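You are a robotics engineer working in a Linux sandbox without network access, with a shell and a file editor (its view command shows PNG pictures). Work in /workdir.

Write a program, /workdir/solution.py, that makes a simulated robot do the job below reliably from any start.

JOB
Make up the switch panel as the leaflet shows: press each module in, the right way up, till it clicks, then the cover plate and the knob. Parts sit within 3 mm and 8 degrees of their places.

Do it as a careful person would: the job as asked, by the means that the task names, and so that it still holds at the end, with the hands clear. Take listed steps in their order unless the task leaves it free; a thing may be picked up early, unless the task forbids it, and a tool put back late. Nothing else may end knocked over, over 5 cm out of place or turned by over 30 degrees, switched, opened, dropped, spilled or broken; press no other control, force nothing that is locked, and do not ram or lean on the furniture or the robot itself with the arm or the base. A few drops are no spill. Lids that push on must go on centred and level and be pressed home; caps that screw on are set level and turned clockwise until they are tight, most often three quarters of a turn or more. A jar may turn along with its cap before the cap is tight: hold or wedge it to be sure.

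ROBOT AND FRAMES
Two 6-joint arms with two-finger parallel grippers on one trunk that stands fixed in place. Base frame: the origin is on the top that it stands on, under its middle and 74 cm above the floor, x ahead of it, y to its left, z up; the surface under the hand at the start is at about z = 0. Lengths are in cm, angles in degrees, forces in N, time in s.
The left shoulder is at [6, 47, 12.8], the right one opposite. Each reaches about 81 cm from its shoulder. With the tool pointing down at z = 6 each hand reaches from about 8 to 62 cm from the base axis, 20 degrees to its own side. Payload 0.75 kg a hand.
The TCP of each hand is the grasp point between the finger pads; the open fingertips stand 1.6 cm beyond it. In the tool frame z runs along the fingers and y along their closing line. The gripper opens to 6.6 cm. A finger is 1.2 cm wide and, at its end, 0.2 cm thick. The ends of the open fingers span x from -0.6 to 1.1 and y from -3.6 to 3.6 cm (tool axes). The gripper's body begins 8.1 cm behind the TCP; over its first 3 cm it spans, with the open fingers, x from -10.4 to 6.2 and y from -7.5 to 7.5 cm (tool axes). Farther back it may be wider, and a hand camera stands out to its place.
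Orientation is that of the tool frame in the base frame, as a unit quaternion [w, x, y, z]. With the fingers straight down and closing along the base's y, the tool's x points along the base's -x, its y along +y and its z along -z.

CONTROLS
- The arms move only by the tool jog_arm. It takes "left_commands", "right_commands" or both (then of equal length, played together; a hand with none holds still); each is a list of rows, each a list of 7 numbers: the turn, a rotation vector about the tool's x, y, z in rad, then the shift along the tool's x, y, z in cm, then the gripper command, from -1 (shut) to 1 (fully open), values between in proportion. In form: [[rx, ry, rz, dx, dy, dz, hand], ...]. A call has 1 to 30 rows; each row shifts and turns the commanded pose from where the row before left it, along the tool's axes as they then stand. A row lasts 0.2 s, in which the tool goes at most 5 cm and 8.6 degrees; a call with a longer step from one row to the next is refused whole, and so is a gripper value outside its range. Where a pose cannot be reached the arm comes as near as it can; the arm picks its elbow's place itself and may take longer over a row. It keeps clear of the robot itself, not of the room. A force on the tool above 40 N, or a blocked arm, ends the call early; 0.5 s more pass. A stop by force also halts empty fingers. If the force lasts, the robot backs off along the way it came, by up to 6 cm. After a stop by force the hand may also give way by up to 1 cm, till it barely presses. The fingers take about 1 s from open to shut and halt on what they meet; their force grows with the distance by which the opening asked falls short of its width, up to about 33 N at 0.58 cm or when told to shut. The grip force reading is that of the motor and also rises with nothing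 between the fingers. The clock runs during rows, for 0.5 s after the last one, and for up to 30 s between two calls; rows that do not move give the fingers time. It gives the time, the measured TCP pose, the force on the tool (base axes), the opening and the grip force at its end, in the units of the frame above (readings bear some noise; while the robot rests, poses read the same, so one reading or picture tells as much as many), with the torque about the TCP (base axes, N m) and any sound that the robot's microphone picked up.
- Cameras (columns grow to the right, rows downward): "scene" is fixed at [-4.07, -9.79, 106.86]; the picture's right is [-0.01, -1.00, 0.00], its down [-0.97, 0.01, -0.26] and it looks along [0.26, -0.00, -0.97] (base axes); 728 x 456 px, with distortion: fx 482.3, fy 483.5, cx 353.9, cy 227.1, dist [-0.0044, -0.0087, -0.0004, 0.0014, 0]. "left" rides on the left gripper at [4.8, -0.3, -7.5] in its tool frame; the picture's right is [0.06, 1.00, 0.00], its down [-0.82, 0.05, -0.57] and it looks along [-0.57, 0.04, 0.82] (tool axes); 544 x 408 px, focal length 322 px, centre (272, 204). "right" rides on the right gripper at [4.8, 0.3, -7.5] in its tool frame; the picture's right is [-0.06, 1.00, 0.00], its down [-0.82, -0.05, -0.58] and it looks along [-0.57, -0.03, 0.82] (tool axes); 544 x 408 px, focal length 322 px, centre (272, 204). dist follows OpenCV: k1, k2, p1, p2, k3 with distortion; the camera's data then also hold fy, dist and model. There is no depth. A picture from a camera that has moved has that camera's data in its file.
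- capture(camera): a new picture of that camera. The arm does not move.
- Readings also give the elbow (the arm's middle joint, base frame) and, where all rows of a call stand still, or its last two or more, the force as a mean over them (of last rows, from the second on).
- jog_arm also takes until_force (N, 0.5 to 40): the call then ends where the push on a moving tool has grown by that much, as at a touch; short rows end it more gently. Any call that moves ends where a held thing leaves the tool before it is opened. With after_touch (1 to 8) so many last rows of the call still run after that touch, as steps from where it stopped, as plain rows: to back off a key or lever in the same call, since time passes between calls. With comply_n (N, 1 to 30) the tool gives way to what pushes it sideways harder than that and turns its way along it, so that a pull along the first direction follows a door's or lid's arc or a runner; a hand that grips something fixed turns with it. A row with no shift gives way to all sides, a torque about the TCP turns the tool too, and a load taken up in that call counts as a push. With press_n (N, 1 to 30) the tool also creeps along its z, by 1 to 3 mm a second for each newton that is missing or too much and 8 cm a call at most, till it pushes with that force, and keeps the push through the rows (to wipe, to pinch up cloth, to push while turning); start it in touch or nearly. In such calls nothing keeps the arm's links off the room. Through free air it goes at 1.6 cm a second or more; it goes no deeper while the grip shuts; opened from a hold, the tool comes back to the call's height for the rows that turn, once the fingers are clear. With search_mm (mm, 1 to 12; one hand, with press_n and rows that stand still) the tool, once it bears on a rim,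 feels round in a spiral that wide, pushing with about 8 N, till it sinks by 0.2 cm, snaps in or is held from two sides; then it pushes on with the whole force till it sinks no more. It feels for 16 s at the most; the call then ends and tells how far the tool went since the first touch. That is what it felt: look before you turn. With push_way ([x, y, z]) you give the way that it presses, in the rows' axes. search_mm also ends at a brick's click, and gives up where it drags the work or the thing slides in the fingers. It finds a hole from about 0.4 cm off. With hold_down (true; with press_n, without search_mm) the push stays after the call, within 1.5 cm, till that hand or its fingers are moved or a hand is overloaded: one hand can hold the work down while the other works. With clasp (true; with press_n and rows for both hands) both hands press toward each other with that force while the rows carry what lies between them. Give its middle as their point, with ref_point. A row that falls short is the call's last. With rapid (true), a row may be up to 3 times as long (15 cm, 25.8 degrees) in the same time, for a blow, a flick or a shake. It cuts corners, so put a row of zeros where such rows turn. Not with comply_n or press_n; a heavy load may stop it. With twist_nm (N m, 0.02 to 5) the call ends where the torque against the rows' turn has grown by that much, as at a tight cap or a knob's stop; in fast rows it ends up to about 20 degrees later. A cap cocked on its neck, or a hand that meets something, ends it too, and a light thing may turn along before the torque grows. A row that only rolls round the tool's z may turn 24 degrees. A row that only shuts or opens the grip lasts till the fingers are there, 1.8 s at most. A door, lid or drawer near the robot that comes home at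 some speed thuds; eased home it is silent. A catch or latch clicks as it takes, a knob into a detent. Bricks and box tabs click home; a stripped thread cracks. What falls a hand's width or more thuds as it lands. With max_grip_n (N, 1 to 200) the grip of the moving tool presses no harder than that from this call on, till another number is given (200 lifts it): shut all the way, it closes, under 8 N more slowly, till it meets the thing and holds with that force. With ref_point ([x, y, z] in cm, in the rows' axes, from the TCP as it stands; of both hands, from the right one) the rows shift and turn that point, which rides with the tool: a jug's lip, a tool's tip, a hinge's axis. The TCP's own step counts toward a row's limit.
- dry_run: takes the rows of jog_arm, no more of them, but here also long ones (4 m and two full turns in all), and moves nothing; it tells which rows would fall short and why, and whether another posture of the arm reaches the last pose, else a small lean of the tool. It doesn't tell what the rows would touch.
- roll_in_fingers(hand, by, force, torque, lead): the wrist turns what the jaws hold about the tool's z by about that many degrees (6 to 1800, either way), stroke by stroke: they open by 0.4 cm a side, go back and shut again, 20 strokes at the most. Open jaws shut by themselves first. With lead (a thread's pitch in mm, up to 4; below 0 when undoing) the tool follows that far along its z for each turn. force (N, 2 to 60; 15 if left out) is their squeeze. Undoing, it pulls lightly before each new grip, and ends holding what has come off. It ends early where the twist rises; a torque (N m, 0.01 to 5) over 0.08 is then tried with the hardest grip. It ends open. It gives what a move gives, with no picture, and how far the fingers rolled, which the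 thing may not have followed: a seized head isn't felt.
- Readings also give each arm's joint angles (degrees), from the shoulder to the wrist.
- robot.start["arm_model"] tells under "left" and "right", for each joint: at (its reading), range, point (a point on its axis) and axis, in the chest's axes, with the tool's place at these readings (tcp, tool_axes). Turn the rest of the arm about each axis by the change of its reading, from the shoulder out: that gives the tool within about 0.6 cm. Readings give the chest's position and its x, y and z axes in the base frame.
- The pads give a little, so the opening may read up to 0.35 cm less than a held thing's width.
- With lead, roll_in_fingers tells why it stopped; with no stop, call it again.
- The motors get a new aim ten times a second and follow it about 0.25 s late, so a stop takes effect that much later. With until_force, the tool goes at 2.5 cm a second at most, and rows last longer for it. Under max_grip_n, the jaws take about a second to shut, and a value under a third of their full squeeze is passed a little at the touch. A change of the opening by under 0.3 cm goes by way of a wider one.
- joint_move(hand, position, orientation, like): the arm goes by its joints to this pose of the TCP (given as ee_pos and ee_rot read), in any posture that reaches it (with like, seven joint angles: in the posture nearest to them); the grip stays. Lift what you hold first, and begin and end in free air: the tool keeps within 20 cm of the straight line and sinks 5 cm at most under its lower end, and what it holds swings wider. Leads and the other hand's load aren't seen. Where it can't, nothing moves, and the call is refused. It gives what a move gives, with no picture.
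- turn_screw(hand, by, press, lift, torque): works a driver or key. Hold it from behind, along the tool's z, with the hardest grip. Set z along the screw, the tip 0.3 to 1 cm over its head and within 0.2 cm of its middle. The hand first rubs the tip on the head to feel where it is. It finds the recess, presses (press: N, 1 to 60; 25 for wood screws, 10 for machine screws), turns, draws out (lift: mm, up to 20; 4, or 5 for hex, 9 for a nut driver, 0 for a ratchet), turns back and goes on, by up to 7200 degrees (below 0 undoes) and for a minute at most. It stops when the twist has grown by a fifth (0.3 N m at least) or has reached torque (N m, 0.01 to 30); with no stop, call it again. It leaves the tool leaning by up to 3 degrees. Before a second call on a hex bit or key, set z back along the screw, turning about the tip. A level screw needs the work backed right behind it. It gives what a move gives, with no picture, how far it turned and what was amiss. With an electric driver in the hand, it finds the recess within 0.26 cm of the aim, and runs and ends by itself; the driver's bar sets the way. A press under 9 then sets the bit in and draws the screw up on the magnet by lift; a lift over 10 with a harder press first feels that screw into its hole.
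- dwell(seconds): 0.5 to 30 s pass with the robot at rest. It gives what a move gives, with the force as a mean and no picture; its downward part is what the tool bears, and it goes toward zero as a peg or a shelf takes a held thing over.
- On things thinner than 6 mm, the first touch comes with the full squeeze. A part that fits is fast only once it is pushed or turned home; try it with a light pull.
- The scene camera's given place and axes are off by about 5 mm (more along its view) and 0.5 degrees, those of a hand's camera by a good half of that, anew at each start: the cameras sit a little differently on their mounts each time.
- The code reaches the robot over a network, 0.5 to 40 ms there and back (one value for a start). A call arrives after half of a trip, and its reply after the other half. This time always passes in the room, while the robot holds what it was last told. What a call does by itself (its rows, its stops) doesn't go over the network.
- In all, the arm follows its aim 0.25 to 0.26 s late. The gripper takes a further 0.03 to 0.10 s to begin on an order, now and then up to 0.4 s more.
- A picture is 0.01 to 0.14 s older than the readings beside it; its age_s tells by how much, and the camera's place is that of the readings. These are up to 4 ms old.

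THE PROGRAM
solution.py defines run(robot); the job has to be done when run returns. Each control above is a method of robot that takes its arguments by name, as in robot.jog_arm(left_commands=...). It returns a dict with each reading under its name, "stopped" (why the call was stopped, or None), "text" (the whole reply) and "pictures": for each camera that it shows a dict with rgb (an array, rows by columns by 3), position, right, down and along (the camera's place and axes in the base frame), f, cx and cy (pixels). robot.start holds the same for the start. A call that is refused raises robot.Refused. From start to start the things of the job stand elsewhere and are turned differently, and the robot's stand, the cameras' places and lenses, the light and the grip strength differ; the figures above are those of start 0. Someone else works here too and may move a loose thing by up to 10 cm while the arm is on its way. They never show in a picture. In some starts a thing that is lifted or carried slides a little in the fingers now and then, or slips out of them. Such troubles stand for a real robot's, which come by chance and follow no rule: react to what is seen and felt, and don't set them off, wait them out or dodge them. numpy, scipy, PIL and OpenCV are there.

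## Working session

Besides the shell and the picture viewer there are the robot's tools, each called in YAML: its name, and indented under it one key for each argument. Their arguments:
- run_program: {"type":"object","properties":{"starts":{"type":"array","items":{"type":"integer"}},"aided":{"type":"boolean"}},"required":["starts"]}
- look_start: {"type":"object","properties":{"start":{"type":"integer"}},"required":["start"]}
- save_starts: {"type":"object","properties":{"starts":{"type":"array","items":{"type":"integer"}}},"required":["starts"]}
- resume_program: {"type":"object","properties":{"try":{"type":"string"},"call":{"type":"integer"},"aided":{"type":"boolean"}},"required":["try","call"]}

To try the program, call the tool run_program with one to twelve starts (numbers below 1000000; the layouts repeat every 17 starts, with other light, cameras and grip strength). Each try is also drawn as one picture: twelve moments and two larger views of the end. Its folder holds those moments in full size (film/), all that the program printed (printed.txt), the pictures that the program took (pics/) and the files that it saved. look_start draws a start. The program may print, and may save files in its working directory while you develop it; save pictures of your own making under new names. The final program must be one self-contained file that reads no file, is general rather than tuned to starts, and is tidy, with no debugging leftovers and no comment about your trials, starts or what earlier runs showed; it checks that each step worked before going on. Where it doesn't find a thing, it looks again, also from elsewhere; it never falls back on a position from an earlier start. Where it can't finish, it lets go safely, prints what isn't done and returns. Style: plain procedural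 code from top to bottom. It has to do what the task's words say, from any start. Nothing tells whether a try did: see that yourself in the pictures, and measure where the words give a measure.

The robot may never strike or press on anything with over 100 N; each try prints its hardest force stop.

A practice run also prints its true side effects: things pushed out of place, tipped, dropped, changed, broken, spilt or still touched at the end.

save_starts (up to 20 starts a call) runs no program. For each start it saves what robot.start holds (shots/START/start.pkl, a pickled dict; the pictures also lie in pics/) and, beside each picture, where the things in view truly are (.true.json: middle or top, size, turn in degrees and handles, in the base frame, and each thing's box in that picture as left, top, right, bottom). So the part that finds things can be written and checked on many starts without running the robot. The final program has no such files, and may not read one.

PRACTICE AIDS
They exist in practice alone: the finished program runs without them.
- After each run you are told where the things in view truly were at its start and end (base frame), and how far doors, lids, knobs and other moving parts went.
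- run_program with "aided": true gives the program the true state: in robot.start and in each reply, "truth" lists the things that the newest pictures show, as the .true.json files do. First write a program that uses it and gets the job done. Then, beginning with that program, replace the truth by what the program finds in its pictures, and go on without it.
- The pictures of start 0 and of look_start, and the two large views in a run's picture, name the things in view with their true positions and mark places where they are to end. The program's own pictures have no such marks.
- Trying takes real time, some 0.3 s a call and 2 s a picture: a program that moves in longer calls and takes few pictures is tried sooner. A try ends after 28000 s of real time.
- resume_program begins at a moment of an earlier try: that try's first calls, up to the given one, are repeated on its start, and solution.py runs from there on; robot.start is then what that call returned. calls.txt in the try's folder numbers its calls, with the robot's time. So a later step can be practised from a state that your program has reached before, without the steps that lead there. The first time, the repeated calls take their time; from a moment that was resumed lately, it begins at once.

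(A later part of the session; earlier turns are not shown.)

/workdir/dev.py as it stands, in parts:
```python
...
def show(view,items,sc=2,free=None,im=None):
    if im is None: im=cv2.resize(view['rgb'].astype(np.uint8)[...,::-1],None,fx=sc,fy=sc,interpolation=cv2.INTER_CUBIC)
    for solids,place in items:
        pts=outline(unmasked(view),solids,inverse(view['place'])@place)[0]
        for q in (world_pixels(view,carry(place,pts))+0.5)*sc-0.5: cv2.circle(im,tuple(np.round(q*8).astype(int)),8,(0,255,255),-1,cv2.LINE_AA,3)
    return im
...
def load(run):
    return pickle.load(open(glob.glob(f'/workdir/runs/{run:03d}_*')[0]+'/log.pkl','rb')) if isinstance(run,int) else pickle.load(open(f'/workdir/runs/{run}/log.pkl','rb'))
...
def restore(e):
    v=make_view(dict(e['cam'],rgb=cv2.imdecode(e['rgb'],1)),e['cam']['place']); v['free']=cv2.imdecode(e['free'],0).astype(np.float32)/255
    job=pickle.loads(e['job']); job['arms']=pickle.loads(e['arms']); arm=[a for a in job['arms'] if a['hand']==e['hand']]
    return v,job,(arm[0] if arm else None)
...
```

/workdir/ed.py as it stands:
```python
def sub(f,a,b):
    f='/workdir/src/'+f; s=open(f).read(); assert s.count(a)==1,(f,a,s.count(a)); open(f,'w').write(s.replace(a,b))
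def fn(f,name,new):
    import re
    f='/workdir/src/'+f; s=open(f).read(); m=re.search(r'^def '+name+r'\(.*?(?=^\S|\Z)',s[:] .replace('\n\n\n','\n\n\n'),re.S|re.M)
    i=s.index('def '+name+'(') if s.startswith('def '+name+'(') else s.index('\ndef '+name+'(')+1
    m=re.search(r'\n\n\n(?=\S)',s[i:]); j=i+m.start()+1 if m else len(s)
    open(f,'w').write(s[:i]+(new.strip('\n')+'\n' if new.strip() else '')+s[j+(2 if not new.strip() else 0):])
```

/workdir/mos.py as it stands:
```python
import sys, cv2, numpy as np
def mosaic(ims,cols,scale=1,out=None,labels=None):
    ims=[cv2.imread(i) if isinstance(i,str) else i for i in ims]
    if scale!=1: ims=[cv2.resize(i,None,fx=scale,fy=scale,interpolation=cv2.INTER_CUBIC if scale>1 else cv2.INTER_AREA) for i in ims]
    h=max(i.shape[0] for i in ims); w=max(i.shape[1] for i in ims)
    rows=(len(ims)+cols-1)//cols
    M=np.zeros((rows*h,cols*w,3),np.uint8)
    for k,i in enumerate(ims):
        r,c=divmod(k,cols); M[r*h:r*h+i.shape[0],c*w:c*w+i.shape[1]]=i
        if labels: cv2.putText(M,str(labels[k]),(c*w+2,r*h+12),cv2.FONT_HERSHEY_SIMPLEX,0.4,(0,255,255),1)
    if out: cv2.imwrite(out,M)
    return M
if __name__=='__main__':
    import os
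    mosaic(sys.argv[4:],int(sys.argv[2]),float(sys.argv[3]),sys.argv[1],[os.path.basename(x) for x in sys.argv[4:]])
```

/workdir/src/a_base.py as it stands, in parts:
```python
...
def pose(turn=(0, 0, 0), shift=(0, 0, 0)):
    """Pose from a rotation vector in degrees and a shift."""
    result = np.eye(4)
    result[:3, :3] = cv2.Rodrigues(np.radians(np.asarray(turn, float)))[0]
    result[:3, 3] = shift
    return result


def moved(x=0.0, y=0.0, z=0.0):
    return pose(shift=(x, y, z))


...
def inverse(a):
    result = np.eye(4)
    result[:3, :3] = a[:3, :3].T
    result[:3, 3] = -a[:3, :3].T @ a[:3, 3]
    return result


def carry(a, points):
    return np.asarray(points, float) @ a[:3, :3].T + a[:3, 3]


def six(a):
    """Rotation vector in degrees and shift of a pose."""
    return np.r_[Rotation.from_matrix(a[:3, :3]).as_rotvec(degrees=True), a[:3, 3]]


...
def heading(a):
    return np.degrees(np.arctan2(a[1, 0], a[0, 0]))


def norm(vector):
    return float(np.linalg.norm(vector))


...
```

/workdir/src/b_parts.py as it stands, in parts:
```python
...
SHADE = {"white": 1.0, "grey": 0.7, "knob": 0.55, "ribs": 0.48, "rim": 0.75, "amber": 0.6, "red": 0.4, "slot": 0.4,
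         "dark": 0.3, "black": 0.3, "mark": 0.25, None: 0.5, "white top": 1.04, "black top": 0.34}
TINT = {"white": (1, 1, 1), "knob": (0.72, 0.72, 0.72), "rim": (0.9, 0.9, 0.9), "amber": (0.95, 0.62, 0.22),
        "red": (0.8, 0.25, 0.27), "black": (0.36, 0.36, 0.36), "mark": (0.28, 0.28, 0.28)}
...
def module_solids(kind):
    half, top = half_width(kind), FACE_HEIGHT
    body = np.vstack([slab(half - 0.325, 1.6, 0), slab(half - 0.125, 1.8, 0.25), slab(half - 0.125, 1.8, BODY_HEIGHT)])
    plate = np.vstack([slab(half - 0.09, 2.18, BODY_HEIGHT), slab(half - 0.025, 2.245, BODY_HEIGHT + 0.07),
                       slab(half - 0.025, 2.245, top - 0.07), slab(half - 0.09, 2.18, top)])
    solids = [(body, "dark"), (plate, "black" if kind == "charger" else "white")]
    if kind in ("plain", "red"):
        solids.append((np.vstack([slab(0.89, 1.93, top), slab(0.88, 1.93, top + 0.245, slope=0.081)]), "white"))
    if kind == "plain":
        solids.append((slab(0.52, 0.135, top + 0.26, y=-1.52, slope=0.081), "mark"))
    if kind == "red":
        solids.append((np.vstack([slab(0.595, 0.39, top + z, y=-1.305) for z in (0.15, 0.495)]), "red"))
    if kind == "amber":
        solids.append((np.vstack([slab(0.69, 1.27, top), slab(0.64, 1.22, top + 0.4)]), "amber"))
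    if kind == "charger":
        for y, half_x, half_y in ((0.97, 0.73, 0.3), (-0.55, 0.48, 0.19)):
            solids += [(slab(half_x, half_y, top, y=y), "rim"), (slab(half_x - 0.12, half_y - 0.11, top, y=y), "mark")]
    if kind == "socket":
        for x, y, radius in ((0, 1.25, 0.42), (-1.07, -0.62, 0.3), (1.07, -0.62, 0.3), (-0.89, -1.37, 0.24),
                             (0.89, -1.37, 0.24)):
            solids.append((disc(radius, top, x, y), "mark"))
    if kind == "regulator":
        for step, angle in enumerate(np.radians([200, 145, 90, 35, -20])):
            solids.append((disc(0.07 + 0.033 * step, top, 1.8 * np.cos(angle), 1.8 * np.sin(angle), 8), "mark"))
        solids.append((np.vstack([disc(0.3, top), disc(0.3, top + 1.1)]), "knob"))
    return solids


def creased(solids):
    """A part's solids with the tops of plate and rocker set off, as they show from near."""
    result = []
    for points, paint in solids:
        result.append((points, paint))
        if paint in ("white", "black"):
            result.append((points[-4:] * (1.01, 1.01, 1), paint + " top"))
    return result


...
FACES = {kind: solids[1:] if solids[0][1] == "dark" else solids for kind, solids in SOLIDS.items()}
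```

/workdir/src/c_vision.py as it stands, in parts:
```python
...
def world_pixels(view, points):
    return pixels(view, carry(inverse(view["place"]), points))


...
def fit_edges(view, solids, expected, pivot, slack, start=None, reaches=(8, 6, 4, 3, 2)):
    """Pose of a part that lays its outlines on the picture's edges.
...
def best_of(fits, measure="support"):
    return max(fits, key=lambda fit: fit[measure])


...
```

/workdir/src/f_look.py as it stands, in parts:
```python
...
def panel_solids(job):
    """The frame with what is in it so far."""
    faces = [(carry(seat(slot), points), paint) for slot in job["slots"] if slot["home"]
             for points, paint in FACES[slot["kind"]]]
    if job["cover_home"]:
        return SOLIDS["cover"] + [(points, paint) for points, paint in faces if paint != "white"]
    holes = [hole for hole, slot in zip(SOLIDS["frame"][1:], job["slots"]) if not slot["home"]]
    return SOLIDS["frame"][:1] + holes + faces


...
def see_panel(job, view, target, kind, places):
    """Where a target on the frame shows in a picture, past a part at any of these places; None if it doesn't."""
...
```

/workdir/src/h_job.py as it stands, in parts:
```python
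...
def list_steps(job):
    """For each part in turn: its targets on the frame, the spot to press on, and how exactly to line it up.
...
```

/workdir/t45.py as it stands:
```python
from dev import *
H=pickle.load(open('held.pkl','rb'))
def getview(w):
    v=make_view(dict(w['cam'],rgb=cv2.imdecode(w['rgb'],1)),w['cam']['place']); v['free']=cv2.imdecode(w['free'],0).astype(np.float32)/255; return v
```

```bash
cd /workdir && cat src/h_job.py
```

```text
# ---------------------------------------------------------------- picking up and putting down

ROUGH = np.array([1.5, 1.5, 1.5, 0.12, 0.12, 0.2])


def still_holds(job, arm):
    """False once the part has left the fingers; where that happened is noted."""
    held = arm["held"]
    if held and arm["width"] < held["width"] - 0.9:
        trace("LOST", held["kind"], arm["width"], carry(true_tool(arm), TIP))
        job["lost"], arm["held"] = {"kind": held["kind"], "place": true_tool(arm) @ held["in_hand"]}, None
    return bool(arm["held"])


def agrees(part, planned):
    """Whether a part is as planned. If it looks the same in several turns, it is given the one nearest to the plan."""
    kind = part["kind"] if upright(part["place"]) else shape_of(part["kind"])
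    step = {"knob": 5, "blank": 180, "amber": 180, "cover": 180}.get(kind, 360)
    if not upright(part["place"]):
        step = {"knob": 5, "socket": 90}.get(kind, 180)
    part["place"] = min((part["place"] @ turned(z=turn) for turn in range(0, 360, step)),
                        key=lambda place: norm(gap(place, planned["place"])[:3]))
    same = kind == (planned["kind"] if upright(part["place"]) else shape_of(planned["kind"]))
    return same and norm(gap(part["place"], planned["place"])[:3]) < 15


def find_again(job, arm, planned, near):
    """The planned part as the hand's camera now shows it, or None if it isn't there like that."""
    view = look(arm)
    if not near:
        notice_parts(job, view, arm)
    old = next((part for part in job["parts"] if norm(place_of(part) - place_of(planned)) < 2.5), planned)
    part = track(view, old, 12 if near else 30)
    job["parts"] = without(job["parts"], old)
    if part is None:
        if near:
            notice_parts(job, view, arm)
        return None
    if near and part["kind"] not in ("cover", "knob") and upright(part["place"]):
        kind, place, clear = read_face(view, shape_of(part["kind"]), part["place"])
        trace("face", kind, clear)
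        if clear > 0.05:
            part.update(kind=kind, place=place, blur=0.03)
    job["parts"].append(part)
    return part if agrees(part, planned) else None


def pick(job, arm, planned, grip):
    """Take hold of a part and lift it. False if the hand can't get there or the fingers miss it.

    If the part turns out to lie otherwise than planned, it is only noted as it is.
    """
    opening = grip["width"] + 1.4
    if not go_to(job, arm, hover(planned["place"] @ grip["tool"]), opening):
        return False
    part = find_again(job, arm, planned, False)
    if not part:
        return True
    tool = part["place"] @ grip["tool"]
    play = 0.6 if part["kind"] == "cover" else 1.4
    if strain(arm, tool) + crowding(job, arm, obstacles(job, but=part), tool, grip["width"] + play) == np.inf:
        return norm(gap(part["place"], planned["place"])[3:]) > 0.3
    if not glide(arm, moved(z=RISE) @ tool, 2.0):
        return False
    part = find_again(job, arm, part, True)
    if not part:
        return True
    tool = part["place"] @ grip["tool"]
    if settle(arm, moved(z=RISE) @ tool, TIP, 2 * ROUGH) and glide(arm, tool, 1.0):
        settle(arm, tool, TIP, ROUGH * (1, 1, 1, 1, 1, 0.5))
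    miss = carry(inverse(tool) @ true_tool(arm), TIP) - TIP
    trace("grasp", miss)
    if max(abs(miss) / (0.5, 0.5, 0.35)) > 1:
        return False
    set_opening(arm, 0)
    trace("width", arm["width"], grip["width"])
    if not -0.6 < arm["width"] - grip["width"] < 0.2:
        set_opening(arm, opening)
        part["blur"] = 1.0
        return False
    in_hand = inverse(true_tool(arm)) @ part["place"]
    in_hand[:3, :3], in_hand[1, 3] = inverse(grip["tool"])[:3, :3], 0
    arm["held"] = dict(part, in_hand=in_hand, width=grip["width"], known=upright(part["place"]))
    job["parts"], job["looked"] = without(job["parts"], part), []
    if rise(arm) and still_holds(job, arm):
        see_held(arm, look(arm))
    return True


def let_go(arm, play):
    set_opening(arm, arm["held"]["width"] + play)
    arm["held"] = None


def put_down(job, arm, place):
    """Put the held part on the table. False if the hand can't get there."""
    held = arm["held"]
    planned = place @ inverse(held["in_hand"])
    if not go_to(job, arm, hover(planned)):
        return False
    view = look(arm)
    see_held(arm, view)
    notice_parts(job, view, arm)
    tool = place @ inverse(held["in_hand"])
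    if norm(gap(tool, planned)[:3]) > 8 or any(norm(place_of(part) - place[:3, 3]) < 5 for part in job["parts"]):
        return True
    if not (glide(arm, moved(z=RISE) @ tool, 2.0) and glide(arm, moved(z=0.6) @ tool, 1.0)):
        return False
    dip(arm, true_tool(arm)[2, 3] - tool[2, 3] + 0.3)
    if still_holds(job, arm):
        let_go(arm, 1.4)
        job["parts"].append({"kind": held["kind"], "place": place, "blur": 0.1 if held["known"] else 1.0})
        if rise(arm):
            notice_parts(job, look(arm), arm)
    return True


def find_lost(job):
    """Look for a part that has left the fingers or isn't where it was let go."""
    lost, job["lost"], job["upset"] = job["lost"], None, True
    look_at(job, place_of(lost) * (1, 1, 0) + (0, 0, 2))
    survey(job)


# ---------------------------------------------------------------- setting in and pressing home


def sight_target(job, arm, target, sunk=False):
    """Where a pose on the frame lies as the hand's camera now shows it; None if panel or held part don't show."""
    if not still_holds(job, arm):
        return None
    view, held = look(arm), arm["held"]
    if not see_held(arm, view, sunk):
        return None
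    return see_panel(job, view, target, held["kind"], [true_tool(arm) @ held["in_hand"]])


def line_up(job, arm, step, target):
    """Hold the part over its target so that the shoulder alone can lower it in. Gives the target as seen, or None."""
    held, goal = arm["held"], None
    planned = held["in_hand"]
    for attempt in range(6):
        goal = sight_target(job, arm, target)
        if goal is None or norm(gap(held["in_hand"], planned)[:3]) > 8:
            return None
        entering = goal @ moved(z=step["entry"]) @ inverse(held["in_hand"])
        over = swung(arm, entering, step["over"] - step["entry"])
        miss = gap(true_tool(arm) @ held["in_hand"], over @ held["in_hand"])
        trace("miss", miss)
        if max(abs(miss) / step["tolerance"]) < 1.4:
            break
        if norm(miss[3:]) > 0.6 and not glide(arm, over, 1.2):
            return None
        if not settle(arm, over, held["in_hand"][:3, 3], step["tolerance"]):
            return None
    return goal


def set_in(job, arm, step, target):
    """Lower the held part into its place and let go of it. False if it doesn't go in."""
    held, ends = arm["held"], np.array([(0, 0, 0), step["top"]])
    tool = job["frame"] @ target @ moved(z=step["release"]) @ inverse(held["in_hand"])
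    goal = line_up(job, arm, step, target) if go_to(job, arm, hover(tool)) else None
    for attempt in range(2):
        if goal is None:
            break
        dip(arm, (inverse(goal) @ true_tool(arm) @ held["in_hand"])[2, 3] - step["release"] + 0.1)
        goal = sight_target(job, arm, target, sunk=True)
        if goal is not None:
            miss = carry(inverse(goal) @ true_tool(arm) @ held["in_hand"], ends) - ends
            trace("lowered", miss.ravel(), six(inverse(goal) @ true_tool(arm) @ held["in_hand"])[:3])
            if abs(miss[:, :2]).max() > 0.45:
                break
            if miss[0, 2] < step["caught"]:
                let_go(arm, 0.6)
                return True
    return False


def see_set(job, view, step, target):
    """The target and the pose of the part that has been set in there, as a picture shows them.

    The pose is None if the part doesn't show there, or has tipped over.
    """
    kind, goal = step["kind"], job["frame"] @ target
    seen = see_panel(job, view, target, kind, [goal, goal @ moved(z=step["entry"])])
    goal = goal if seen is None else seen
    tilts = [(0, 0, 0), (7, 0, 0), (-7, 0, 0), (0, 12, 0), (0, -12, 0), (0, 24, 0), (0, -24, 0)]
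    tilts = {"cover": [(0, 0, 0), (0, 3, 0), (0, -3, 0)], "knob": tilts[:1]}.get(kind, tilts)
    slack = (2, 2, 0.01 if kind == "knob" else 2, *2 * [0.4 if kind == "cover" else 0.1], 0.5)
    solids = SOLIDS[kind] if kind in ("cover", "knob") else creased(FACES[kind])[1:]
    fit = best_of([fit_edges(view, solids, goal @ pose(tilt, (0, 0, z)), goal @ moved(z=z), slack)
                   for z in np.linspace(0, step["entry"], 5) for tilt in tilts])
    offset = six(inverse(goal) @ fit["place"])
    trace("lies", fit["share"], offset)
    return goal, fit["place"] if fit["share"] > 0.55 and abs(offset[1]) < 9 else None


def press(arm, spot, opening, forces, slides=()):
    """Press straight down on a spot with the fingertips, harder and harder till something snaps.

    The fingertips then rub through the given slides, with the last force.
    """
    tool, snaps = true_tool(arm), arm["sounds"].count("snap")
    tool[:3, 3] += spot + (0, 0, 0.6) - carry(tool, TIP)
    down = (-tool[2, :3]).tolist()
    going = (set_opening(arm, opening) and glide(arm, moved(z=RISE - 0.6) @ tool, 2.0) and glide(arm, tool, 1.0)
             and settle(arm, tool, TIP, ROUGH * (2, 2, 2, 1, 1, 1.5)))
    for force in forces:
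        if going and arm["sounds"].count("snap") == snaps:
            going = send(arm, [arm["aim"]] * 7, press_n=force, push_way=down)
            trace("press", force, carry(true_tool(arm), TIP) - spot)
    if going and len(slides):
        arm["aim"], touching = resting_aim(arm), true_tool(arm)
        follow(arm, [moved(*slide) @ touching for slide in slides], press_n=forces[-1], push_way=down)
        trace("rubbed", carry(true_tool(arm), TIP) - spot)
    arm["aim"] = arm["q"].copy()
    glide(arm, moved(z=RISE + 1) @ true_tool(arm), 1.5, 0.0)
    reset_aim(arm)


def come_over(job, step, target, opening):
    """Bring the hand that can best press on a part over its place. Gives the arm, or None."""
    for attempt in range(3):
        arm, tool = press_pose(job, carry(job["frame"] @ target, step["top"]), step["spread"])
        if arm is None or go_to(job, arm, hover(tool), opening):
            return arm
        job["failed"].append(tool)
    return None


def press_home(job, step, target):
    """Press a part that has been set in till it has snapped and sits flush. False if it doesn't, or isn't there.

    A cover plate that rides on the modules is first slid off them.
    """
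    kind, presses = step["kind"], 0
    for attempt in range(8):
        arm = come_over(job, step, target, 5)
        view = arm and look(arm)
        goal, place = see_set(job, view, step, target) if arm else (None, None)
        if place is None:
            break
        offset = inverse(goal) @ place
        if offset[2, 3] < 0.25 and "snap" in job["sounds"]:
            return True
        if presses and kind not in ("cover", "knob"):
            seen, turn, clear = read_face(view, shape_of(kind), place)
            part = {"kind": seen, "place": turn, "blur": 0.03}
            if clear > 0.1 and not agrees(part, {"kind": kind, "place": place}):
                job["parts"].append(part)
                return False
        if presses == 4:
            return offset[2, 3] < 0.15
        if kind == "cover" and carry(offset, np.vstack(BODIES[kind]) * (1, 1, 0))[:, 2].max() > 0.7:
            back = (goal - place)[:3, 3] * (1, 1, 0)
            slides = [back * share for share in (0.3, 0.6, 1)] + list(back + np.tile(disc(0.3, 0, count=10), (2, 1)))
            press(arm, carry(place, step["top"]), 0, (3, 4), slides)
        else:
            presses += 1
            press(arm, carry(place, step["top"]), step["spread"], (8, 14, 20, 26, 30, 30))
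    job["lost"] = {"kind": kind, "place": job["frame"] @ target}
    return False


def press_again(job, steps):
    """A pop tells that a catch has let go, which doesn't show: press all that is in once more, till none pops."""
    for attempt in range(4):
        if not job["popped"] and "pop" not in job["sounds"]:
            return True
        job["popped"] = False
        job["sounds"].clear()
        for step in [step for step in steps if step["done"]]:
            arm = come_over(job, step, step["targets"][0], step["spread"])
            if arm:
                press(arm, carry(job["frame"] @ step["targets"][0], step["top"]), step["spread"], (12, 24))
    return False


# ---------------------------------------------------------------- the job

TRIES = 24


def list_steps(job):
    """For each part in turn: its targets on the frame, the spot to press on, and how exactly to line it up.

    The heights over the target tell where it is lined up (over), where it meets its place (entry),
    how far it is lowered (release) and how far it must have come to be let go (caught).
    """
    steps = []
    for slot in job["slots"]:
        turns = (0, 180) if slot["kind"] in ("blank", "amber") else (0,)
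        top = SOLIDS[slot["kind"]][2 if slot["kind"] in ("plain", "red", "amber") else 1][0][:, 2].max()
        steps.append({"kind": slot["kind"], "slot": slot, "targets": [seat(slot) @ turned(z=turn) for turn in turns],
                      "over": 3.8, "entry": 2.5, "caught": 1.95, "release": 1.4, "clear": 1.4, "top": (0, 0, top),
                      "tolerance": np.array([1.2, 1.2, 1.0, 0.06, 0.06, 0.25])})
    steps.append({"kind": "cover", "targets": [np.eye(4), turned(z=180)],
                  "over": 1.9, "entry": 0.85, "caught": 1.4, "release": 0.5, "clear": 1.5, "top": (0, 0, 0.8),
                  "tolerance": np.array([0.6, 0.6, 0.25, 0.05, 0.05, 0.25])})
    regulator = next(seat(slot) for slot in job["slots"] if slot["kind"] == "regulator") @ moved(z=FACE_HEIGHT)
    steps.append({"kind": "knob", "targets": [regulator @ turned(z=turn) for turn in range(0, 360, 30)],
                  "over": 1.9, "entry": 1.1, "caught": 0.85, "release": 0.45, "clear": 0.7, "top": (0, 0, 1.6),
                  "tolerance": np.array([1.5, 1.5, 20, 0.04, 0.04, 0.25])})
    return [dict(step, done=False, tries=0, spread=2.0 * (step["kind"] == "regulator")) for step in steps]


def astray(job, part):
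    """Whether a loose part lies on its side, or on the panel."""
    x, y, _ = carry(inverse(job["frame"]), place_of(part))
    return part["kind"] != "cover" and (not upright(part["place"]) or abs(x) < 12.5 and abs(y) < 10)


def choose_move(job, step):
    """The next move for the held part, else for a part that has gone astray, else for a part of the step's kind."""
    goals = [job["frame"] @ target @ moved(z=step["clear"]) for target in step["targets"]]
    for arm in job["arms"]:
        if arm["held"]:
            wanted = arm["held"]["known"] and arm["held"]["kind"] == step["kind"]
            return wanted and best_plan(job, [arm["held"]], goals, arm) or best_plan(job, [arm["held"]], [], arm)
    return (step["tries"] < TRIES / 2 and best_plan(job, [part for part in job["parts"] if astray(job, part)], [])
            or best_plan(job, [part for part in job["parts"] if part["kind"] == step["kind"] and not astray(job, part)], goals))


def do_step(job, step):
    """Fetch a part of the step's kind, set it in and press it home. False if that doesn't come off."""
    job["looked"], step["tries"] = [], 0
    while step["tries"] < TRIES:
        holding = any([still_holds(job, arm) for arm in job["arms"]])
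        if job["lost"]:
            find_lost(job)
        move = choose_move(job, step)
        if not move:
            if holding or not look_further(job, step["kind"]):
                return False
            continue
        arm, grip, part = move["arm"], move["grip"], move["part"]
        trace("plan", part["kind"], move["cost"], arm["hand"], "held" if holding else part["place"][:2, 3], grip["width"],
              six(grip["tool"] @ turned(y=180)), move["end"][:3, 3], move["goal"])
        step["tries"] += 1
        if not holding:
            if not pick(job, arm, part, grip):
                job["failed"].append(part["place"] @ grip["tool"])
        elif move["goal"] is None:
            if not put_down(job, arm, move["end"]):
                job["failed"].append(move["end"] @ grip["tool"])
        else:
            target = step["targets"][move["goal"]]
            job["popped"] |= "pop" in job["sounds"]
            job["sounds"].clear()
            if not set_in(job, arm, step, target):
                job["failed"].append(move["end"] @ grip["tool"])
            elif press_home(job, step, target):
                job["upset"] = any(astray(job, part) for part in job["parts"])
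                return True
    return False


def find_frame(job):
    """Find the panel's frame and the leaflet from above, with the arms drawn aside. False if they don't show."""
    for swing in (0, -45, 45):
        for arm in job["arms"]:
            aside = pose((0, 0, arm["side"] * swing), shoulder(arm) * (1, 1, 0)) @ pose((0, 180, 0), (25, 0, 27))
            near = drawn_in(arm, true_tool(arm), 25, 27)
            follow(arm, sweep(arm, true_tool(arm), near) + sweep(arm, near, aside))
        view = look_from_above(job)
        score, frame = match_plate(view, FRAME_TOP, frame_weights, range(-141, -38, 3))
        fit = fit_edges(view, SOLIDS["frame"][:1], frame, frame, (0.01, 0.01, 3, 1, 1, 0.01), reaches=(4, 3, 2))
        trace("frame", score, fit["share"], six(fit["place"]))
        if score > 0.25 and fit["share"] > 0.6:
            job.update(frame=fit["place"], frame_in_scene=fit["place"], leaflet=find_leaflet(view, fit["place"]))
            return True
    return False


def begin(robot):
    """Find the panel, calibrate both arms on it and note the loose parts. None if the panel doesn't show."""
    sounds = []
    job = {"robot": robot, "arms": [make_arm(robot, hand, sounds) for hand in ("left", "right")], "sounds": sounds,
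           "slots": [dict(slot, home=False) for slot in leaflet_slots()], "cover_home": False, "parts": [], "rests": [],
           "frame": np.eye(4), "frame_in_scene": np.eye(4), "failed": [], "looked": [], "lost": None, "upset": False,
           "popped": False}
    for arm in job["arms"]:
        reset_aim(arm)
    if not find_frame(job):
        return None
    for arm in job["arms"]:
        if not calibrate(job, arm):
            calibrate(job, arm)
        trace("errors", arm["errors"], six(job["frame"]))
    job["leaflet"] = moved(*gap(job["frame"], job["frame_in_scene"])[3:]) @ job["leaflet"]
    survey(job)
    return job


def finish(job):
    """Put down what is still held and draw both hands back."""
    for arm in job["arms"]:
        for attempt in range(4):
            move = still_holds(job, arm) and best_plan(job, [arm["held"]], [], arm)
            if move and not put_down(job, arm, move["end"]):
                job["failed"].append(move["end"] @ move["grip"]["tool"])
    for arm in job["arms"]:
        park(job, arm)


def run(robot):
    job = begin(robot)
    if job is None:
        print("Nothing is done: the panel's frame was not found.")
        return
    steps, fast = list_steps(job), True
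    for stage in (steps[:-2], steps[-2:-1], steps[-1:]):
        for step in stage + stage:
            if not step["done"]:
                trace("STEP", step["kind"])
                step["done"] = do_step(job, step)
                step.get("slot", {})["home"] = step["done"]
        job["cover_home"] = steps[-2]["done"]
        fast = press_again(job, steps)
        if not all(step["done"] for step in stage):
            break
    finish(job)
    undone = [step["kind"] for step in steps if not step["done"]]
    if undone:
        print("Not done:", ", ".join(undone))
    if not fast:
        print("A catch keeps letting go; not all parts may be fast.")
```

```bash
cd /workdir && cat harness.py dev.py ed.py build.sh resume.py; cat t49.py t50.py
```

```text
# ---- practice harness
import pickle as _pickle, time as _time, traceback as _tb
np.set_printoptions(precision=2, suppress=True, linewidth=220)
_LOG, _STATE = [], {"t": 0.0, "n": 0}
_KNOWN = ("stopped", "text", "time_s", "pictures", "truth", "chest", "left_", "right_", "left j", "right j")
def extras(reply):
    return {k: v for k, v in reply.items() if not k.startswith(_KNOWN) or k == "stopped" and v}
def trace(*a):
    line = f"{_STATE['n']:4d} {_STATE['t']:6.1f} " + " ".join(f"{x:.2f}" if isinstance(x, float) else str(x) for x in a)
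    open("trace.txt", "a").write(line + "\n")
class _Robot:
    def __init__(self, robot): self._r = robot; self.start = robot.start; self.Refused = robot.Refused
    def __getattr__(self, name):
        def call(**k):
            r = getattr(self._r, name)(**k); _STATE["n"] += 1; _STATE["t"] = r.get("time_s", _STATE["t"])
            if name == "dry_run": trace("dry", r["text"][:150]); return r
            _STATE["last"] = r
            if r.get("stopped"): trace("STOPPED", name, r["stopped"])
            if name != "capture" and extras(r) or r.get("heard") and name == "capture": trace("extra", name, extras(r))
            return r
        return call
_look, _follow, _run, _begin, _above = look, follow, run, begin, look_from_above
def _keep(view, **k):
    job = _STATE.get("job")
    _LOG.append(dict(k, tag="view", n=_STATE["n"], truth=_STATE["last"].get("truth"), rgb=cv2.imencode(".png", view["rgb"].astype(np.uint8))[1], free=cv2.imencode(".png", (view["free"] * 255).astype(np.uint8))[1],
        cam={key: view[key] for key in ("f", "fy", "cx", "cy", "dist", "place") if key in view},
        job=job and _pickle.dumps({key: v for key, v in job.items() if key not in ("robot", "arms")}), arms=job and _pickle.dumps([{key: v for key, v in a.items() if key not in ("robot",)} for a in job["arms"]])))
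    return view
def look(arm): return _keep(_look(arm), hand=arm["hand"])
def look_from_above(job, *a, **k): _STATE["job"] = job; return _keep(_above(job, *a, **k), hand=None)
def follow(arm, path, learn=0.0, **k):
    q0, learned, known = arm["q"].copy(), arm["learned"].copy(), arm["aim_known"]; ok = _follow(arm, path, learn, **k); h = arm["hand"]
    _LOG.append(dict(tag="move", n=_STATE["n"], hand=h, q0=q0, q=arm["q"].copy(), aim=arm["aim"].copy(), path=[angles(arm, t) - arm["errors"][:6] for t in path], learn=learn, learned=learned, ok=ok, known=known, k=k, held=bool(arm["held"])))
    return ok
def run(robot):
    t = _time.time(); c = _time.process_time()
    try: _run(_Robot(robot))
    except Exception: print(_tb.format_exc()); trace(_tb.format_exc())
    finally:
        _pickle.dump(_LOG, open("log.pkl", "wb")); print(f"wall {_time.time() - t:.0f} cpu {_time.process_time() - c:.0f} sim {_STATE['t']:.0f} calls {_STATE['n']}")
import pickle, json, time, sys, glob
for f in sorted(glob.glob('/workdir/src/[a-y]_*.py')): exec(compile(open(f).read(),f,'exec'))
from mos import mosaic
np.set_printoptions(precision=2,suppress=True,linewidth=200)
def show(view,items,sc=2,free=None,im=None):
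    if im is None: im=cv2.resize(view['rgb'].astype(np.uint8)[...,::-1],None,fx=sc,fy=sc,interpolation=cv2.INTER_CUBIC)
    for solids,place in items:
        pts=outline(unmasked(view),solids,inverse(view['place'])@place)[0]
        for q in (world_pixels(view,carry(place,pts))+0.5)*sc-0.5: cv2.circle(im,tuple(np.round(q*8).astype(int)),8,(0,255,255),-1,cv2.LINE_AA,3)
    return im
def trace(*a): print(*[f'{x:.2f}' if isinstance(x,float) else x for x in a])
def load(run):
    return pickle.load(open(glob.glob(f'/workdir/runs/{run:03d}_*')[0]+'/log.pkl','rb')) if isinstance(run,int) else pickle.load(open(f'/workdir/runs/{run}/log.pkl','rb'))
def views(L): return {e['n']:e for e in L if e['tag']=='view'}
def restore(e):
    v=make_view(dict(e['cam'],rgb=cv2.imdecode(e['rgb'],1)),e['cam']['place']); v['free']=cv2.imdecode(e['free'],0).astype(np.float32)/255
    job=pickle.loads(e['job']); job['arms']=pickle.loads(e['arms']); arm=[a for a in job['arms'] if a['hand']==e['hand']]
    return v,job,(arm[0] if arm else None)
def sheet(L,ns,cols=4,sc=0.9,out='v/a.png'):
    V=views(L); ims=[]
    for n in ns:
        im=cv2.imdecode(V[n]['rgb'],1)[...,::-1]; im=np.ascontiguousarray(cv2.resize(im,(544,408)) if im.shape[1]!=544 else im); cv2.putText(im,str(n),(5,18),0,0.6,(0,0,255),2); ims.append(im)
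    mosaic(ims,cols,sc,out)
def sub(f,a,b):
    f='/workdir/src/'+f; s=open(f).read(); assert s.count(a)==1,(f,a,s.count(a)); open(f,'w').write(s.replace(a,b))
def fn(f,name,new):
    import re
    f='/workdir/src/'+f; s=open(f).read(); m=re.search(r'^def '+name+r'\(.*?(?=^\S|\Z)',s[:] .replace('\n\n\n','\n\n\n'),re.S|re.M)
    i=s.index('def '+name+'(') if s.startswith('def '+name+'(') else s.index('\ndef '+name+'(')+1
    m=re.search(r'\n\n\n(?=\S)',s[i:]); j=i+m.start()+1 if m else len(s)
    open(f,'w').write(s[:i]+(new.strip('\n')+'\n' if new.strip() else '')+s[j+(2 if not new.strip() else 0):])
cd /workdir; cat src/[a-y]_*.py harness.py > solution.py; python3 -m py_compile solution.py; wc -l solution.py
import sys,pickle,base64,subprocess
run,n=sys.argv[1],int(sys.argv[2]); subprocess.run(['bash','build.sh'])
e=[e for e in pickle.load(open(f'runs/{run}/log.pkl','rb')) if e['tag']=='view' and e['n']==n][0]
blob=base64.b64encode(pickle.dumps((e['job'],e['arms']))).decode()
open('solution.py','a').write(f'''
import base64
_steps=list_steps
def begin(robot):
    j,a=_pickle.loads(base64.b64decode("{blob}")); job=_pickle.loads(j); job["robot"]=robot; job["arms"]=_pickle.loads(a)
    for arm in job["arms"]: arm["robot"]=robot; arm["sounds"]=job["sounds"]
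    _STATE["job"]=job; _STATE["n"]={n}
    for arm in job["arms"]: send(arm,[arm["aim"]])
    return job
def list_steps(job):
    return [dict(s, done=bool("slot" in s and s["slot"]["home"] or s["kind"]=="cover" and job["cover_home"])) for s in _steps(job)]
'''+(open(sys.argv[3]).read() if len(sys.argv)>3 else ''))
# see_set candidates: how well can tilt be told?
from dev import *
NAME={'plain':'plain','red-l':'red','blank':'blank','fan r':'regulator','black':'charger','amber':'amber','socke':'socket','grey ':'knob','white':'cover'}
out=[]
for run in sys.argv[1:]:
    L=load(run); V=views(L); T=open(f'runs/{run}/trace.txt').read().split('\n'); kind=None
    for l in T:
        w=l.split()
        if len(w)>3 and w[2]=='STEP': kind=w[3]
        if len(w)>3 and w[2]=='lies':
            e=V[int(w[0])]; job=pickle.loads(e['job']); st=list_steps(job)
            c=[s for s in st if s['kind']==kind and not s.get('slot',{}).get('home')]
            arm=[a for a in pickle.loads(e['arms']) if a['hand']==e['hand']][0]; tip=carry(true_tool(arm),TIP)
            s=min(c,key=lambda s:norm((job['frame']@s['targets'][0])[:2,3]-tip[:2])); g=job['frame']@s['targets'][0]
            t=min([t for t in e['truth'] if NAME.get(t['name'][:5])==kind],key=lambda t:norm(np.array(t['centre'][:2])-g[:2,3]))
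            out.append(dict(run=run,e=e,index=[i for i,x in enumerate(st) if x is s][0],truth=t))
pickle.dump(out,open('set.pkl','wb')); print(len(out))
exec(open("dev.py").read())
S=pickle.load(open('set.pkl','rb')); SEAT={'plain':4.73,'red':4.8,'blank':4.5,'regulator':5.07,'charger':4.5,'amber':4.7,'socket':4.5,'knob':6.87,'cover':5.57}
last=[]
def trace(*a):
    if a[0]=='lies': last[:]=a[1:]
R=[]
for s in S[int(sys.argv[1])::2]:
    v,job,arm=restore(s['e']); st=list_steps(job)[s['index']]; t=s['truth']
    tg=min(st['targets'],key=lambda x:abs((heading(job['frame']@x)-t['yaw']+180)%360-180))
    g,p=see_set(job,v,st,tg); sh,o=last; z=o[5]; zt=t['centre'][2]-SEAT[st['kind']]; tilt=norm(o[:2])
    R.append((sh,z-zt,tilt-t['tilt'],zt))
    if sh<0.7 or abs(z-zt)>0.25 or abs(tilt-t['tilt'])>3 or p is None: print(s['run'],s['e']['n'],st['kind'],'%.2f'%sh,o,'true z %.2f tilt %d'%(zt,t['tilt']),p is None)
R=np.array(R); print(np.percentile(R[:,0],[0,5,50]),R[R[:,3]<0.3,1].mean(),R[R[:,3]<0.3,1].std(),R[R[:,3]>0.3,1].mean(),R[R[:,3]>0.3,1].std())
```

```bash
cd /workdir && grep -n "def see_set" -A 22 runs/019_start5/solution.py; cat t46.py; cat t43.py
```

```text
1536:def see_set(job, view, step, target):
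1537-    """The target and the pose of the part that has been set in there, as a picture shows them.
1538-
1539-    The pose is None if the part doesn't show there.
1540-    """
1541-    kind, goal = step["kind"], job["frame"] @ target
1542-    seen = see_panel(job, view, target, kind, [goal, goal @ moved(z=step["entry"])])
1543-    goal = goal if seen is None else seen
1544-    tilts = {"cover": ((0, 0, 0), (0, 3, 0), (0, -3, 0)), "knob": ((0, 0, 0),)}.get(kind, ((0, 0, 0), (7, 0, 0), (-7, 0, 0)))
1545-    slack = (2, 2, 0.01 if kind == "knob" else 2, *2 * [0.4 if kind == "cover" else 0.1], 0.5)
1546-    fits = [fit_edges(view, FACES[kind], goal @ pose(tilt, (0, 0, z)), goal, slack, view["free"], reaches=(8, 6, 4, 3, 2))
1547-            for z in np.linspace(0, step["entry"], 5) for tilt in tilts]
1548-    place, share = max(fits, key=lambda fit: fit[1])
1549-    trace("lies", share, six(inverse(goal) @ place))
1550-    return goal, place if share > 0.55 else None
1551-
1552-
1553-def press(arm, spot, opening, forces, slides=()):
1554-    """Press straight down on a spot with the fingertips, harder and harder till something snaps.
1555-
1556-    The fingertips then rub through the given slides, with the last force.
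1557-    """
1558-    tool, snaps = true_tool(arm), arm["sounds"].count("snap")
exec(open('t45.py').read())
one=np.ones((408,544),np.float32); R=[]
for o in H[int(sys.argv[1])::2]:
    k=o['kind']
    if k=='cover': continue
    anchor=o['prior']
    for i,w in enumerate(o['views']):
        v=getview(w); tool=w['tool']; pivot=tool@moved(TIP[0],0,0.8); s=creased((FACES if w['sunk'] else SOLIDS)[k]); ex=tool@anchor
        def score(f): 
            n=len(outline(v,s,inverse(v['place'])@f[0],one)[0]); return (f[0],f[1],n)
        slack,reaches=((0.5,0.3,0.5,0.1,0.1,0.1),(7,5,3,2,2)) if i==0 else ((0.3,0.3,0.3,0.03,0.03,0.03),(3,2,2))
        t=score(fit_edges(v,s,ex,pivot,slack,one,reaches=reaches))
        if i==0: anchor=inverse(tool)@t[0]
        fits=[]
        for pitch in range(-70,71,10):
            starts=[pivot@pose((0,pitch,0),(0,0,z))@inverse(pivot)@ex for z in (-0.4,0,0.4,0.9)]
            st=best_shift(v,s,starts,one,28); fits.append(score(fit_edges(v,s,st,pivot,(1,3,1,0.4,0.15,0.4),one,reaches=(8,6,4,3,2,2))))
        R.append(dict(run=o['run'],n=w['n'],i=i,kind=k,sunk=w['sunk'],width=o['width'],truth=w['truth'],fits=[(six(inverse(pivot)@f[0]@inverse(ex)@pivot),np.degrees(np.arccos(f[0][2,2])),f[1],f[2]) for f in [t]+fits]))
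pickle.dump(R,open(f'o{sys.argv[1]}.pkl','wb'))
from dev import *
def wire(v,solids,place,im,sc):
    for pts,paint in solids:
        if len(pts)<8 or np.ptp(pts[:,2])<1e-6: E=[(i,(i+1)%len(pts)) for i in range(len(pts))]
        else:
            H=ConvexHull(pts); eye=carry(inverse(place),v['place'][:3,3]); fr=H.equations[:,:3]@eye+H.equations[:,3]>0; E=[]
            for f,(s,nb) in enumerate(zip(H.simplices,H.neighbors)):
                for k in range(3):
                    if fr[f] and H.equations[f,:3]@H.equations[nb[k],:3]<0.99: E.append((s[(k+1)%3],s[(k+2)%3]))
        at=(world_pixels(v,carry(place,pts))+0.5)*sc-0.5
        for a,b in E:
            for t in np.linspace(0,1,int(norm(at[a]-at[b])/12)+2): cv2.circle(im,tuple(np.round((at[a]*(1-t)+at[b]*t)*8).astype(int)),8,(0,255,255),-1,cv2.LINE_AA,3)
ims=[]
for a in sys.argv[1:]:
    run,ns=a.split(':'); V=views(load(run))
    for n in map(int,ns.split(',')):
        v,job,arm=restore(V[n]); sc=4; im=show(v,[],sc=sc); im=np.clip(im*(230/np.percentile(im[400:1000,700:1500],98)),0,255).astype(np.uint8)
        wire(v,SOLIDS[arm['held']['kind']],true_tool(arm)@arm['held']['in_hand'],im,sc)
        im=im[380:1030,650:1550].copy(); cv2.putText(im,f'{run} {n}',(5,20),0,0.7,(0,0,255),2); ims.append(im)
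mosaic(ims,2,1,'v/a.png')
```

```bash
cd /workdir && cat > e1.py <<'EOF'
from ed import *
sub('b_parts.py','''"dark": 0.3, "black": 0.3, "mark": 0.25, None: 0.5, "white top": 1.04, "black top": 0.34}''','''"dark": 0.3, "black": 0.3, "mark": 0.25, None: 0.5, "rocker": 1.0, "white top": 1.03, "rocker top": 1.06,
         "black top": 0.34}''')
sub('b_parts.py','''TINT = {"white": (1, 1, 1), "knob"''','''TINT = {"white": (1, 1, 1), "rocker": (1, 1, 1), "knob"''')
sub('b_parts.py','''slope=0.081)]), "white"))''','''slope=0.081)]), "rocker"))''')
sub('b_parts.py','''        if paint in ("white", "black"):''','''        if paint in ("white", "black", "rocker"):''')
sub('f_look.py','''if paint != "white"]''','''if SHADE[paint] < 1]''')
fn('h_job.py','see_set','''
def see_set(job, view, step, target):
    """The target and the pose of the part that has been set in there, as a picture shows them.

    The pose is None if the part doesn't show there, or has tipped over.
    """
    kind, goal = step["kind"], job["frame"] @ target
    seen = see_panel(job, view, target, kind, [goal, goal @ moved(z=step["entry"])])
    goal = goal if seen is None else seen
    tilts = {"cover": ((0, 0, 0), (0, 3, 0), (0, -3, 0)), "knob": ((0, 0, 0),)}.get(kind, ((0, 0, 0), (7, 0, 0), (-7, 0, 0)))
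    slack = (2, 2, 0.01 if kind == "knob" else 2, *2 * [0.4 if kind == "cover" else 0.1], 0.5)
    fit = best_of([fit_edges(view, FACES[kind], goal @ pose(tilt, (0, 0, z)), goal, slack)
                   for z in np.linspace(0, step["entry"], 5) for tilt in tilts], "share")
    trace("lies", fit["share"], six(inverse(goal) @ fit["place"]))
    if kind not in ("cover", "knob"):
        solids = creased(FACES[kind])
        level = fit_edges(view, solids, fit["place"], fit["place"], slack, reaches=(4, 3, 2))
        tipped = best_of([fit_edges(view, solids, goal @ pose((0, tilt, 0), (0, 0, z)), goal @ moved(z=z), (3, 3, 3, 0.15, 0.1, 0.3))
                          for tilt in (-36, -24, -14, 14, 24, 36) for z in (1.5, 2)])
        trace("tipped", level["share"], level["support"], tipped["share"], tipped["support"], six(inverse(goal) @ tipped["place"]))
    return goal, fit["place"] if fit["share"] > 0.55 else None
''')
EOF
python3 e1.py && cat > t50.py <<'EOF'
exec(open("dev.py").read())
S=pickle.load(open('set.pkl','rb')); SEAT={'plain':4.73,'red':4.8,'blank':4.5,'regulator':5.07,'charger':4.5,'amber':4.7,'socket':4.5,'knob':6.87,'cover':5.57}
last=[];tip=[]
def trace(*a):
    if a[0]=='lies': last[:]=a[1:]
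    if a[0]=='tipped': tip[:]=a[1:]
R=[]
for s in S[int(sys.argv[1])::2]:
    v,job,arm=restore(s['e']); st=list_steps(job)[s['index']]; t=s['truth']; tip[:]=[]
    tg=min(st['targets'],key=lambda x:abs((heading(job['frame']@x)-t['yaw']+180)%360-180))
    g,p=see_set(job,v,st,tg); sh,o=last; z=o[5]; zt=t['centre'][2]-SEAT[st['kind']]; tilt=norm(o[:2])
    R.append((sh,z-zt,tilt-t['tilt'],zt))
    if sh<0.7 or abs(z-zt)>0.25 or abs(tilt-t['tilt'])>4 or p is None or tip and tip[3]>0.95*tip[1] and abs(tip[4][1])>9: print(s['run'],s['e']['n'],st['kind'],'%.2f'%sh,o,'true z %.2f tilt %d'%(zt,t['tilt']),p is None,tip and np.array(tip[:4]),tip and tip[4])
R=np.array(R); print(len(R),np.percentile(R[:,0],[0,5,50]),R[R[:,3]<0.3,1].mean(),R[R[:,3]<0.3,1].std(),R[R[:,3]>0.3,1].mean(),R[R[:,3]>0.3,1].std())
EOF
(OMP_NUM_THREADS=1 python3 t50.py 0 > o0.txt & OMP_NUM_THREADS=1 python3 t50.py 1 > o1.txt; wait); cat o0.txt o1.txt
```

```text
019_start5 134 plain 0.94 [-4.66  1.82  1.64  0.1  -0.09  0.89] true z -0.03 tilt 0 False [ 0.77 22.16  0.79 24.34] [-1.74  8.99  0.48 -0.06  0.04  0.87]
019_start8 698 amber 0.90 [-4.75 -0.24 -0.96 -0.09  0.1   1.41] true z 1.60 tilt 9 False [ 0.9  22.62  0.45  3.24] [ -4.27 -13.53  -0.91   0.12   0.12   1.51]
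019_start8 883 red 0.59 [-7.13 -1.71 -3.01 -0.11  0.08  0.31] true z 1.60 tilt 24 False [ 0.52  9.04  0.89 20.64] [-0.29 24.08 -0.13 -0.23 -0.    1.62]
019_start10 185 plain 0.93 [-0.79 -1.55  0.35 -0.09  0.02 -0.01] true z -0.03 tilt 0 False [ 0.73 20.52  0.77 22.6 ] [-1.89  9.26  0.37 -0.1   0.03  0.88]
019_start10 247 blank 0.86 [ 0.26  7.85  0.37  0.    0.1  -0.4 ] true z 0.10 tilt 2 False [ 0.58  5.49  0.69 11.49] [-0.23 -8.04  0.08  0.14 -0.08  0.43]
53 [0.59 0.85 0.95] -0.090527310621323 0.24457923746489207 -0.13807482545863306 0.21897219384286704
019_start5 148 plain 0.96 [-3.08 -0.56  1.   -0.02 -0.09 -0.13] true z -0.03 tilt 0 False [ 0.73 19.68  0.78 23.1 ] [-1.84  9.19  0.47 -0.06  0.05  0.87]
019_start5 236 plain 0.87 [-0.33 -0.5   0.14 -0.03  0.04 -0.12] true z -0.03 tilt 0 False [ 0.73 19.69  0.74 21.01] [-1.86  9.04  0.42 -0.06  0.03  0.87]
019_start6 67 plain 0.98 [-3.31 -0.14  0.44 -0.02 -0.11 -0.02] true z -0.03 tilt 0 False [ 0.77 22.21  0.75 21.4 ] [-1.38  9.27  0.01 -0.05  0.07  1.01]
019_start6 195 plain 0.94 [-2.06 -0.47  0.87 -0.03 -0.14  0.01] true z 0.07 tilt 1 False [ 0.71 19.2   0.71 19.4 ] [ 0.28  9.57  0.29 -0.12  0.03  1.04]
019_start8 131 plain 0.72 [-1.12  1.7  -0.33  0.13 -0.    0.03] true z -0.03 tilt 0 False [0.47 5.18 0.47 7.24] [  1.32 -12.71   0.15   0.04   0.04   1.03]
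019_start8 905 red 0.55 [-7.99 -0.17 -1.2  -0.04  0.06  0.68] true z 1.30 tilt 74 False [ 0.44  4.49  0.55 12.12] [ -0.33 -13.44   0.33   0.21  -0.01   1.61]
019_start10 101 plain 0.80 [ 4.87  2.69  1.08  0.18  0.08 -0.78] true z 0.07 tilt 1 False [ 0.64 15.52  0.84 26.84] [-1.77 -7.67 -0.48  0.16 -0.    0.74]
019_start10 171 plain 0.92 [-0.42 -0.18  0.42 -0.02  0.03 -0.07] true z -0.03 tilt 0 False [ 0.69 18.33  0.79 23.61] [-1.48  9.26  0.21 -0.1   0.06  0.91]
019_start10 404 socket 0.98 [ 1.34  0.41  0.29  0.13  0.05 -0.1 ] true z 0.20 tilt 0 False [ 0.92 37.55  0.69 23.  ] [-1.07 -4.26  0.63  0.19 -0.06  0.17]
52 [0.55 0.84 0.94] -0.13259305475204328 0.1291849829079382 -0.1804675269179154 0.17391989065241603
```

```bash
cd /workdir && cat > t51.py <<'EOF'
exec(open("dev.py").read())
S=pickle.load(open('set.pkl','rb')); ims=[]
def trace(*a): pass
for a in sys.argv[1:]:
    run,n=a.split(':'); s=[s for s in S if s['run']==run and s['e']['n']==int(n)][0]
    v,job,arm=restore(s['e']); st=list_steps(job)[s['index']]; t=s['truth']
    tg=min(st['targets'],key=lambda x:abs((heading(job['frame']@x)-t['yaw']+180)%360-180))
    g,p=see_set(job,v,st,tg); sc=5
    c=world_pixels(v,carry(g,(0,0,3)))*sc; x,y=int(c[0]),int(c[1])
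    for items in ([],[(creased(FACES[st['kind']]),g)]):
        im=cv2.resize(v['rgb'].astype(np.uint8)[...,::-1],None,fx=sc,fy=sc,interpolation=cv2.INTER_CUBIC).astype(np.float32)
        im=np.clip((im-80)*1.6,0,255).astype(np.uint8)
        im=show(v,items,sc,im=im)
        im=cv2.copyMakeBorder(im,400,400,400,400,0)[y+400-250:y+400+250,x+400-300:x+400+300].copy(); cv2.putText(im,a,(5,20),0,0.7,(0,0,255),2); ims.append(im)
mosaic(ims,2,1,'v/a.png')
EOF
python3 t51.py 019_start5:134 019_start10:101 019_start10:247; grep -E "^ *(134|148) " runs/019_start5/trace.txt;  grep -E "^ *(101|247) " runs/019_start10/trace.txt
```

```text
 134  248.5 extra capture {'taken': ''}
 134  248.5 panel 1.00 [ 0.03 -0.03 -0.02  0.04  0.02 -0.03]
 134  248.5 lies 0.92 [-4.52  1.67  1.71  0.11 -0.08  0.92]
 148  270.3 extra capture {'taken': ''}
 148  270.3 panel 0.98 [ 0.04 -0.04 -0.04  0.    0.04 -0.02]
 148  270.3 lies 0.96 [-0.6   0.07  0.2  -0.05  0.03 -0.14]
 148  270.3 STEP plain
 148  270.3 plan plain 11.02 left [42.45  5.55] 4.50 [ 12.56  -0.   179.56  -0.25   0.     2.86] [18.  4.  0.] None
 101  187.2 extra capture {'taken': ''}
 101  187.2 panel 0.95 [-0.11  0.27 -0.4   0.06  0.05 -0.17]
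 101  187.2 lies 0.77 [-3.1   0.72 -0.16  0.05 -0.15 -0.06]
 101  187.2 STEP plain
 101  187.2 plan plain 5.00 right [ 14.87 -20.98] 4.50 [  0.    -0.   180.    -0.28   0.     2.82] [30.1  -1.09  4.26] 0
 247  415.7 extra capture {'taken': ''}
 247  415.7 panel 0.93 [-0.05  0.12 -0.26 -0.02 -0.01 -0.09]
 247  415.7 lies 0.86 [-0.3  -8.02  0.39  0.01 -0.09 -0.38]
 247  415.7 STEP regulator
 247  415.7 plan regulator 11.02 left [40.62  7.22] 4.50 [  0.   -24.     0.    -0.07   0.     3.46] [ 30.24 -11.21   4.26] 0
```

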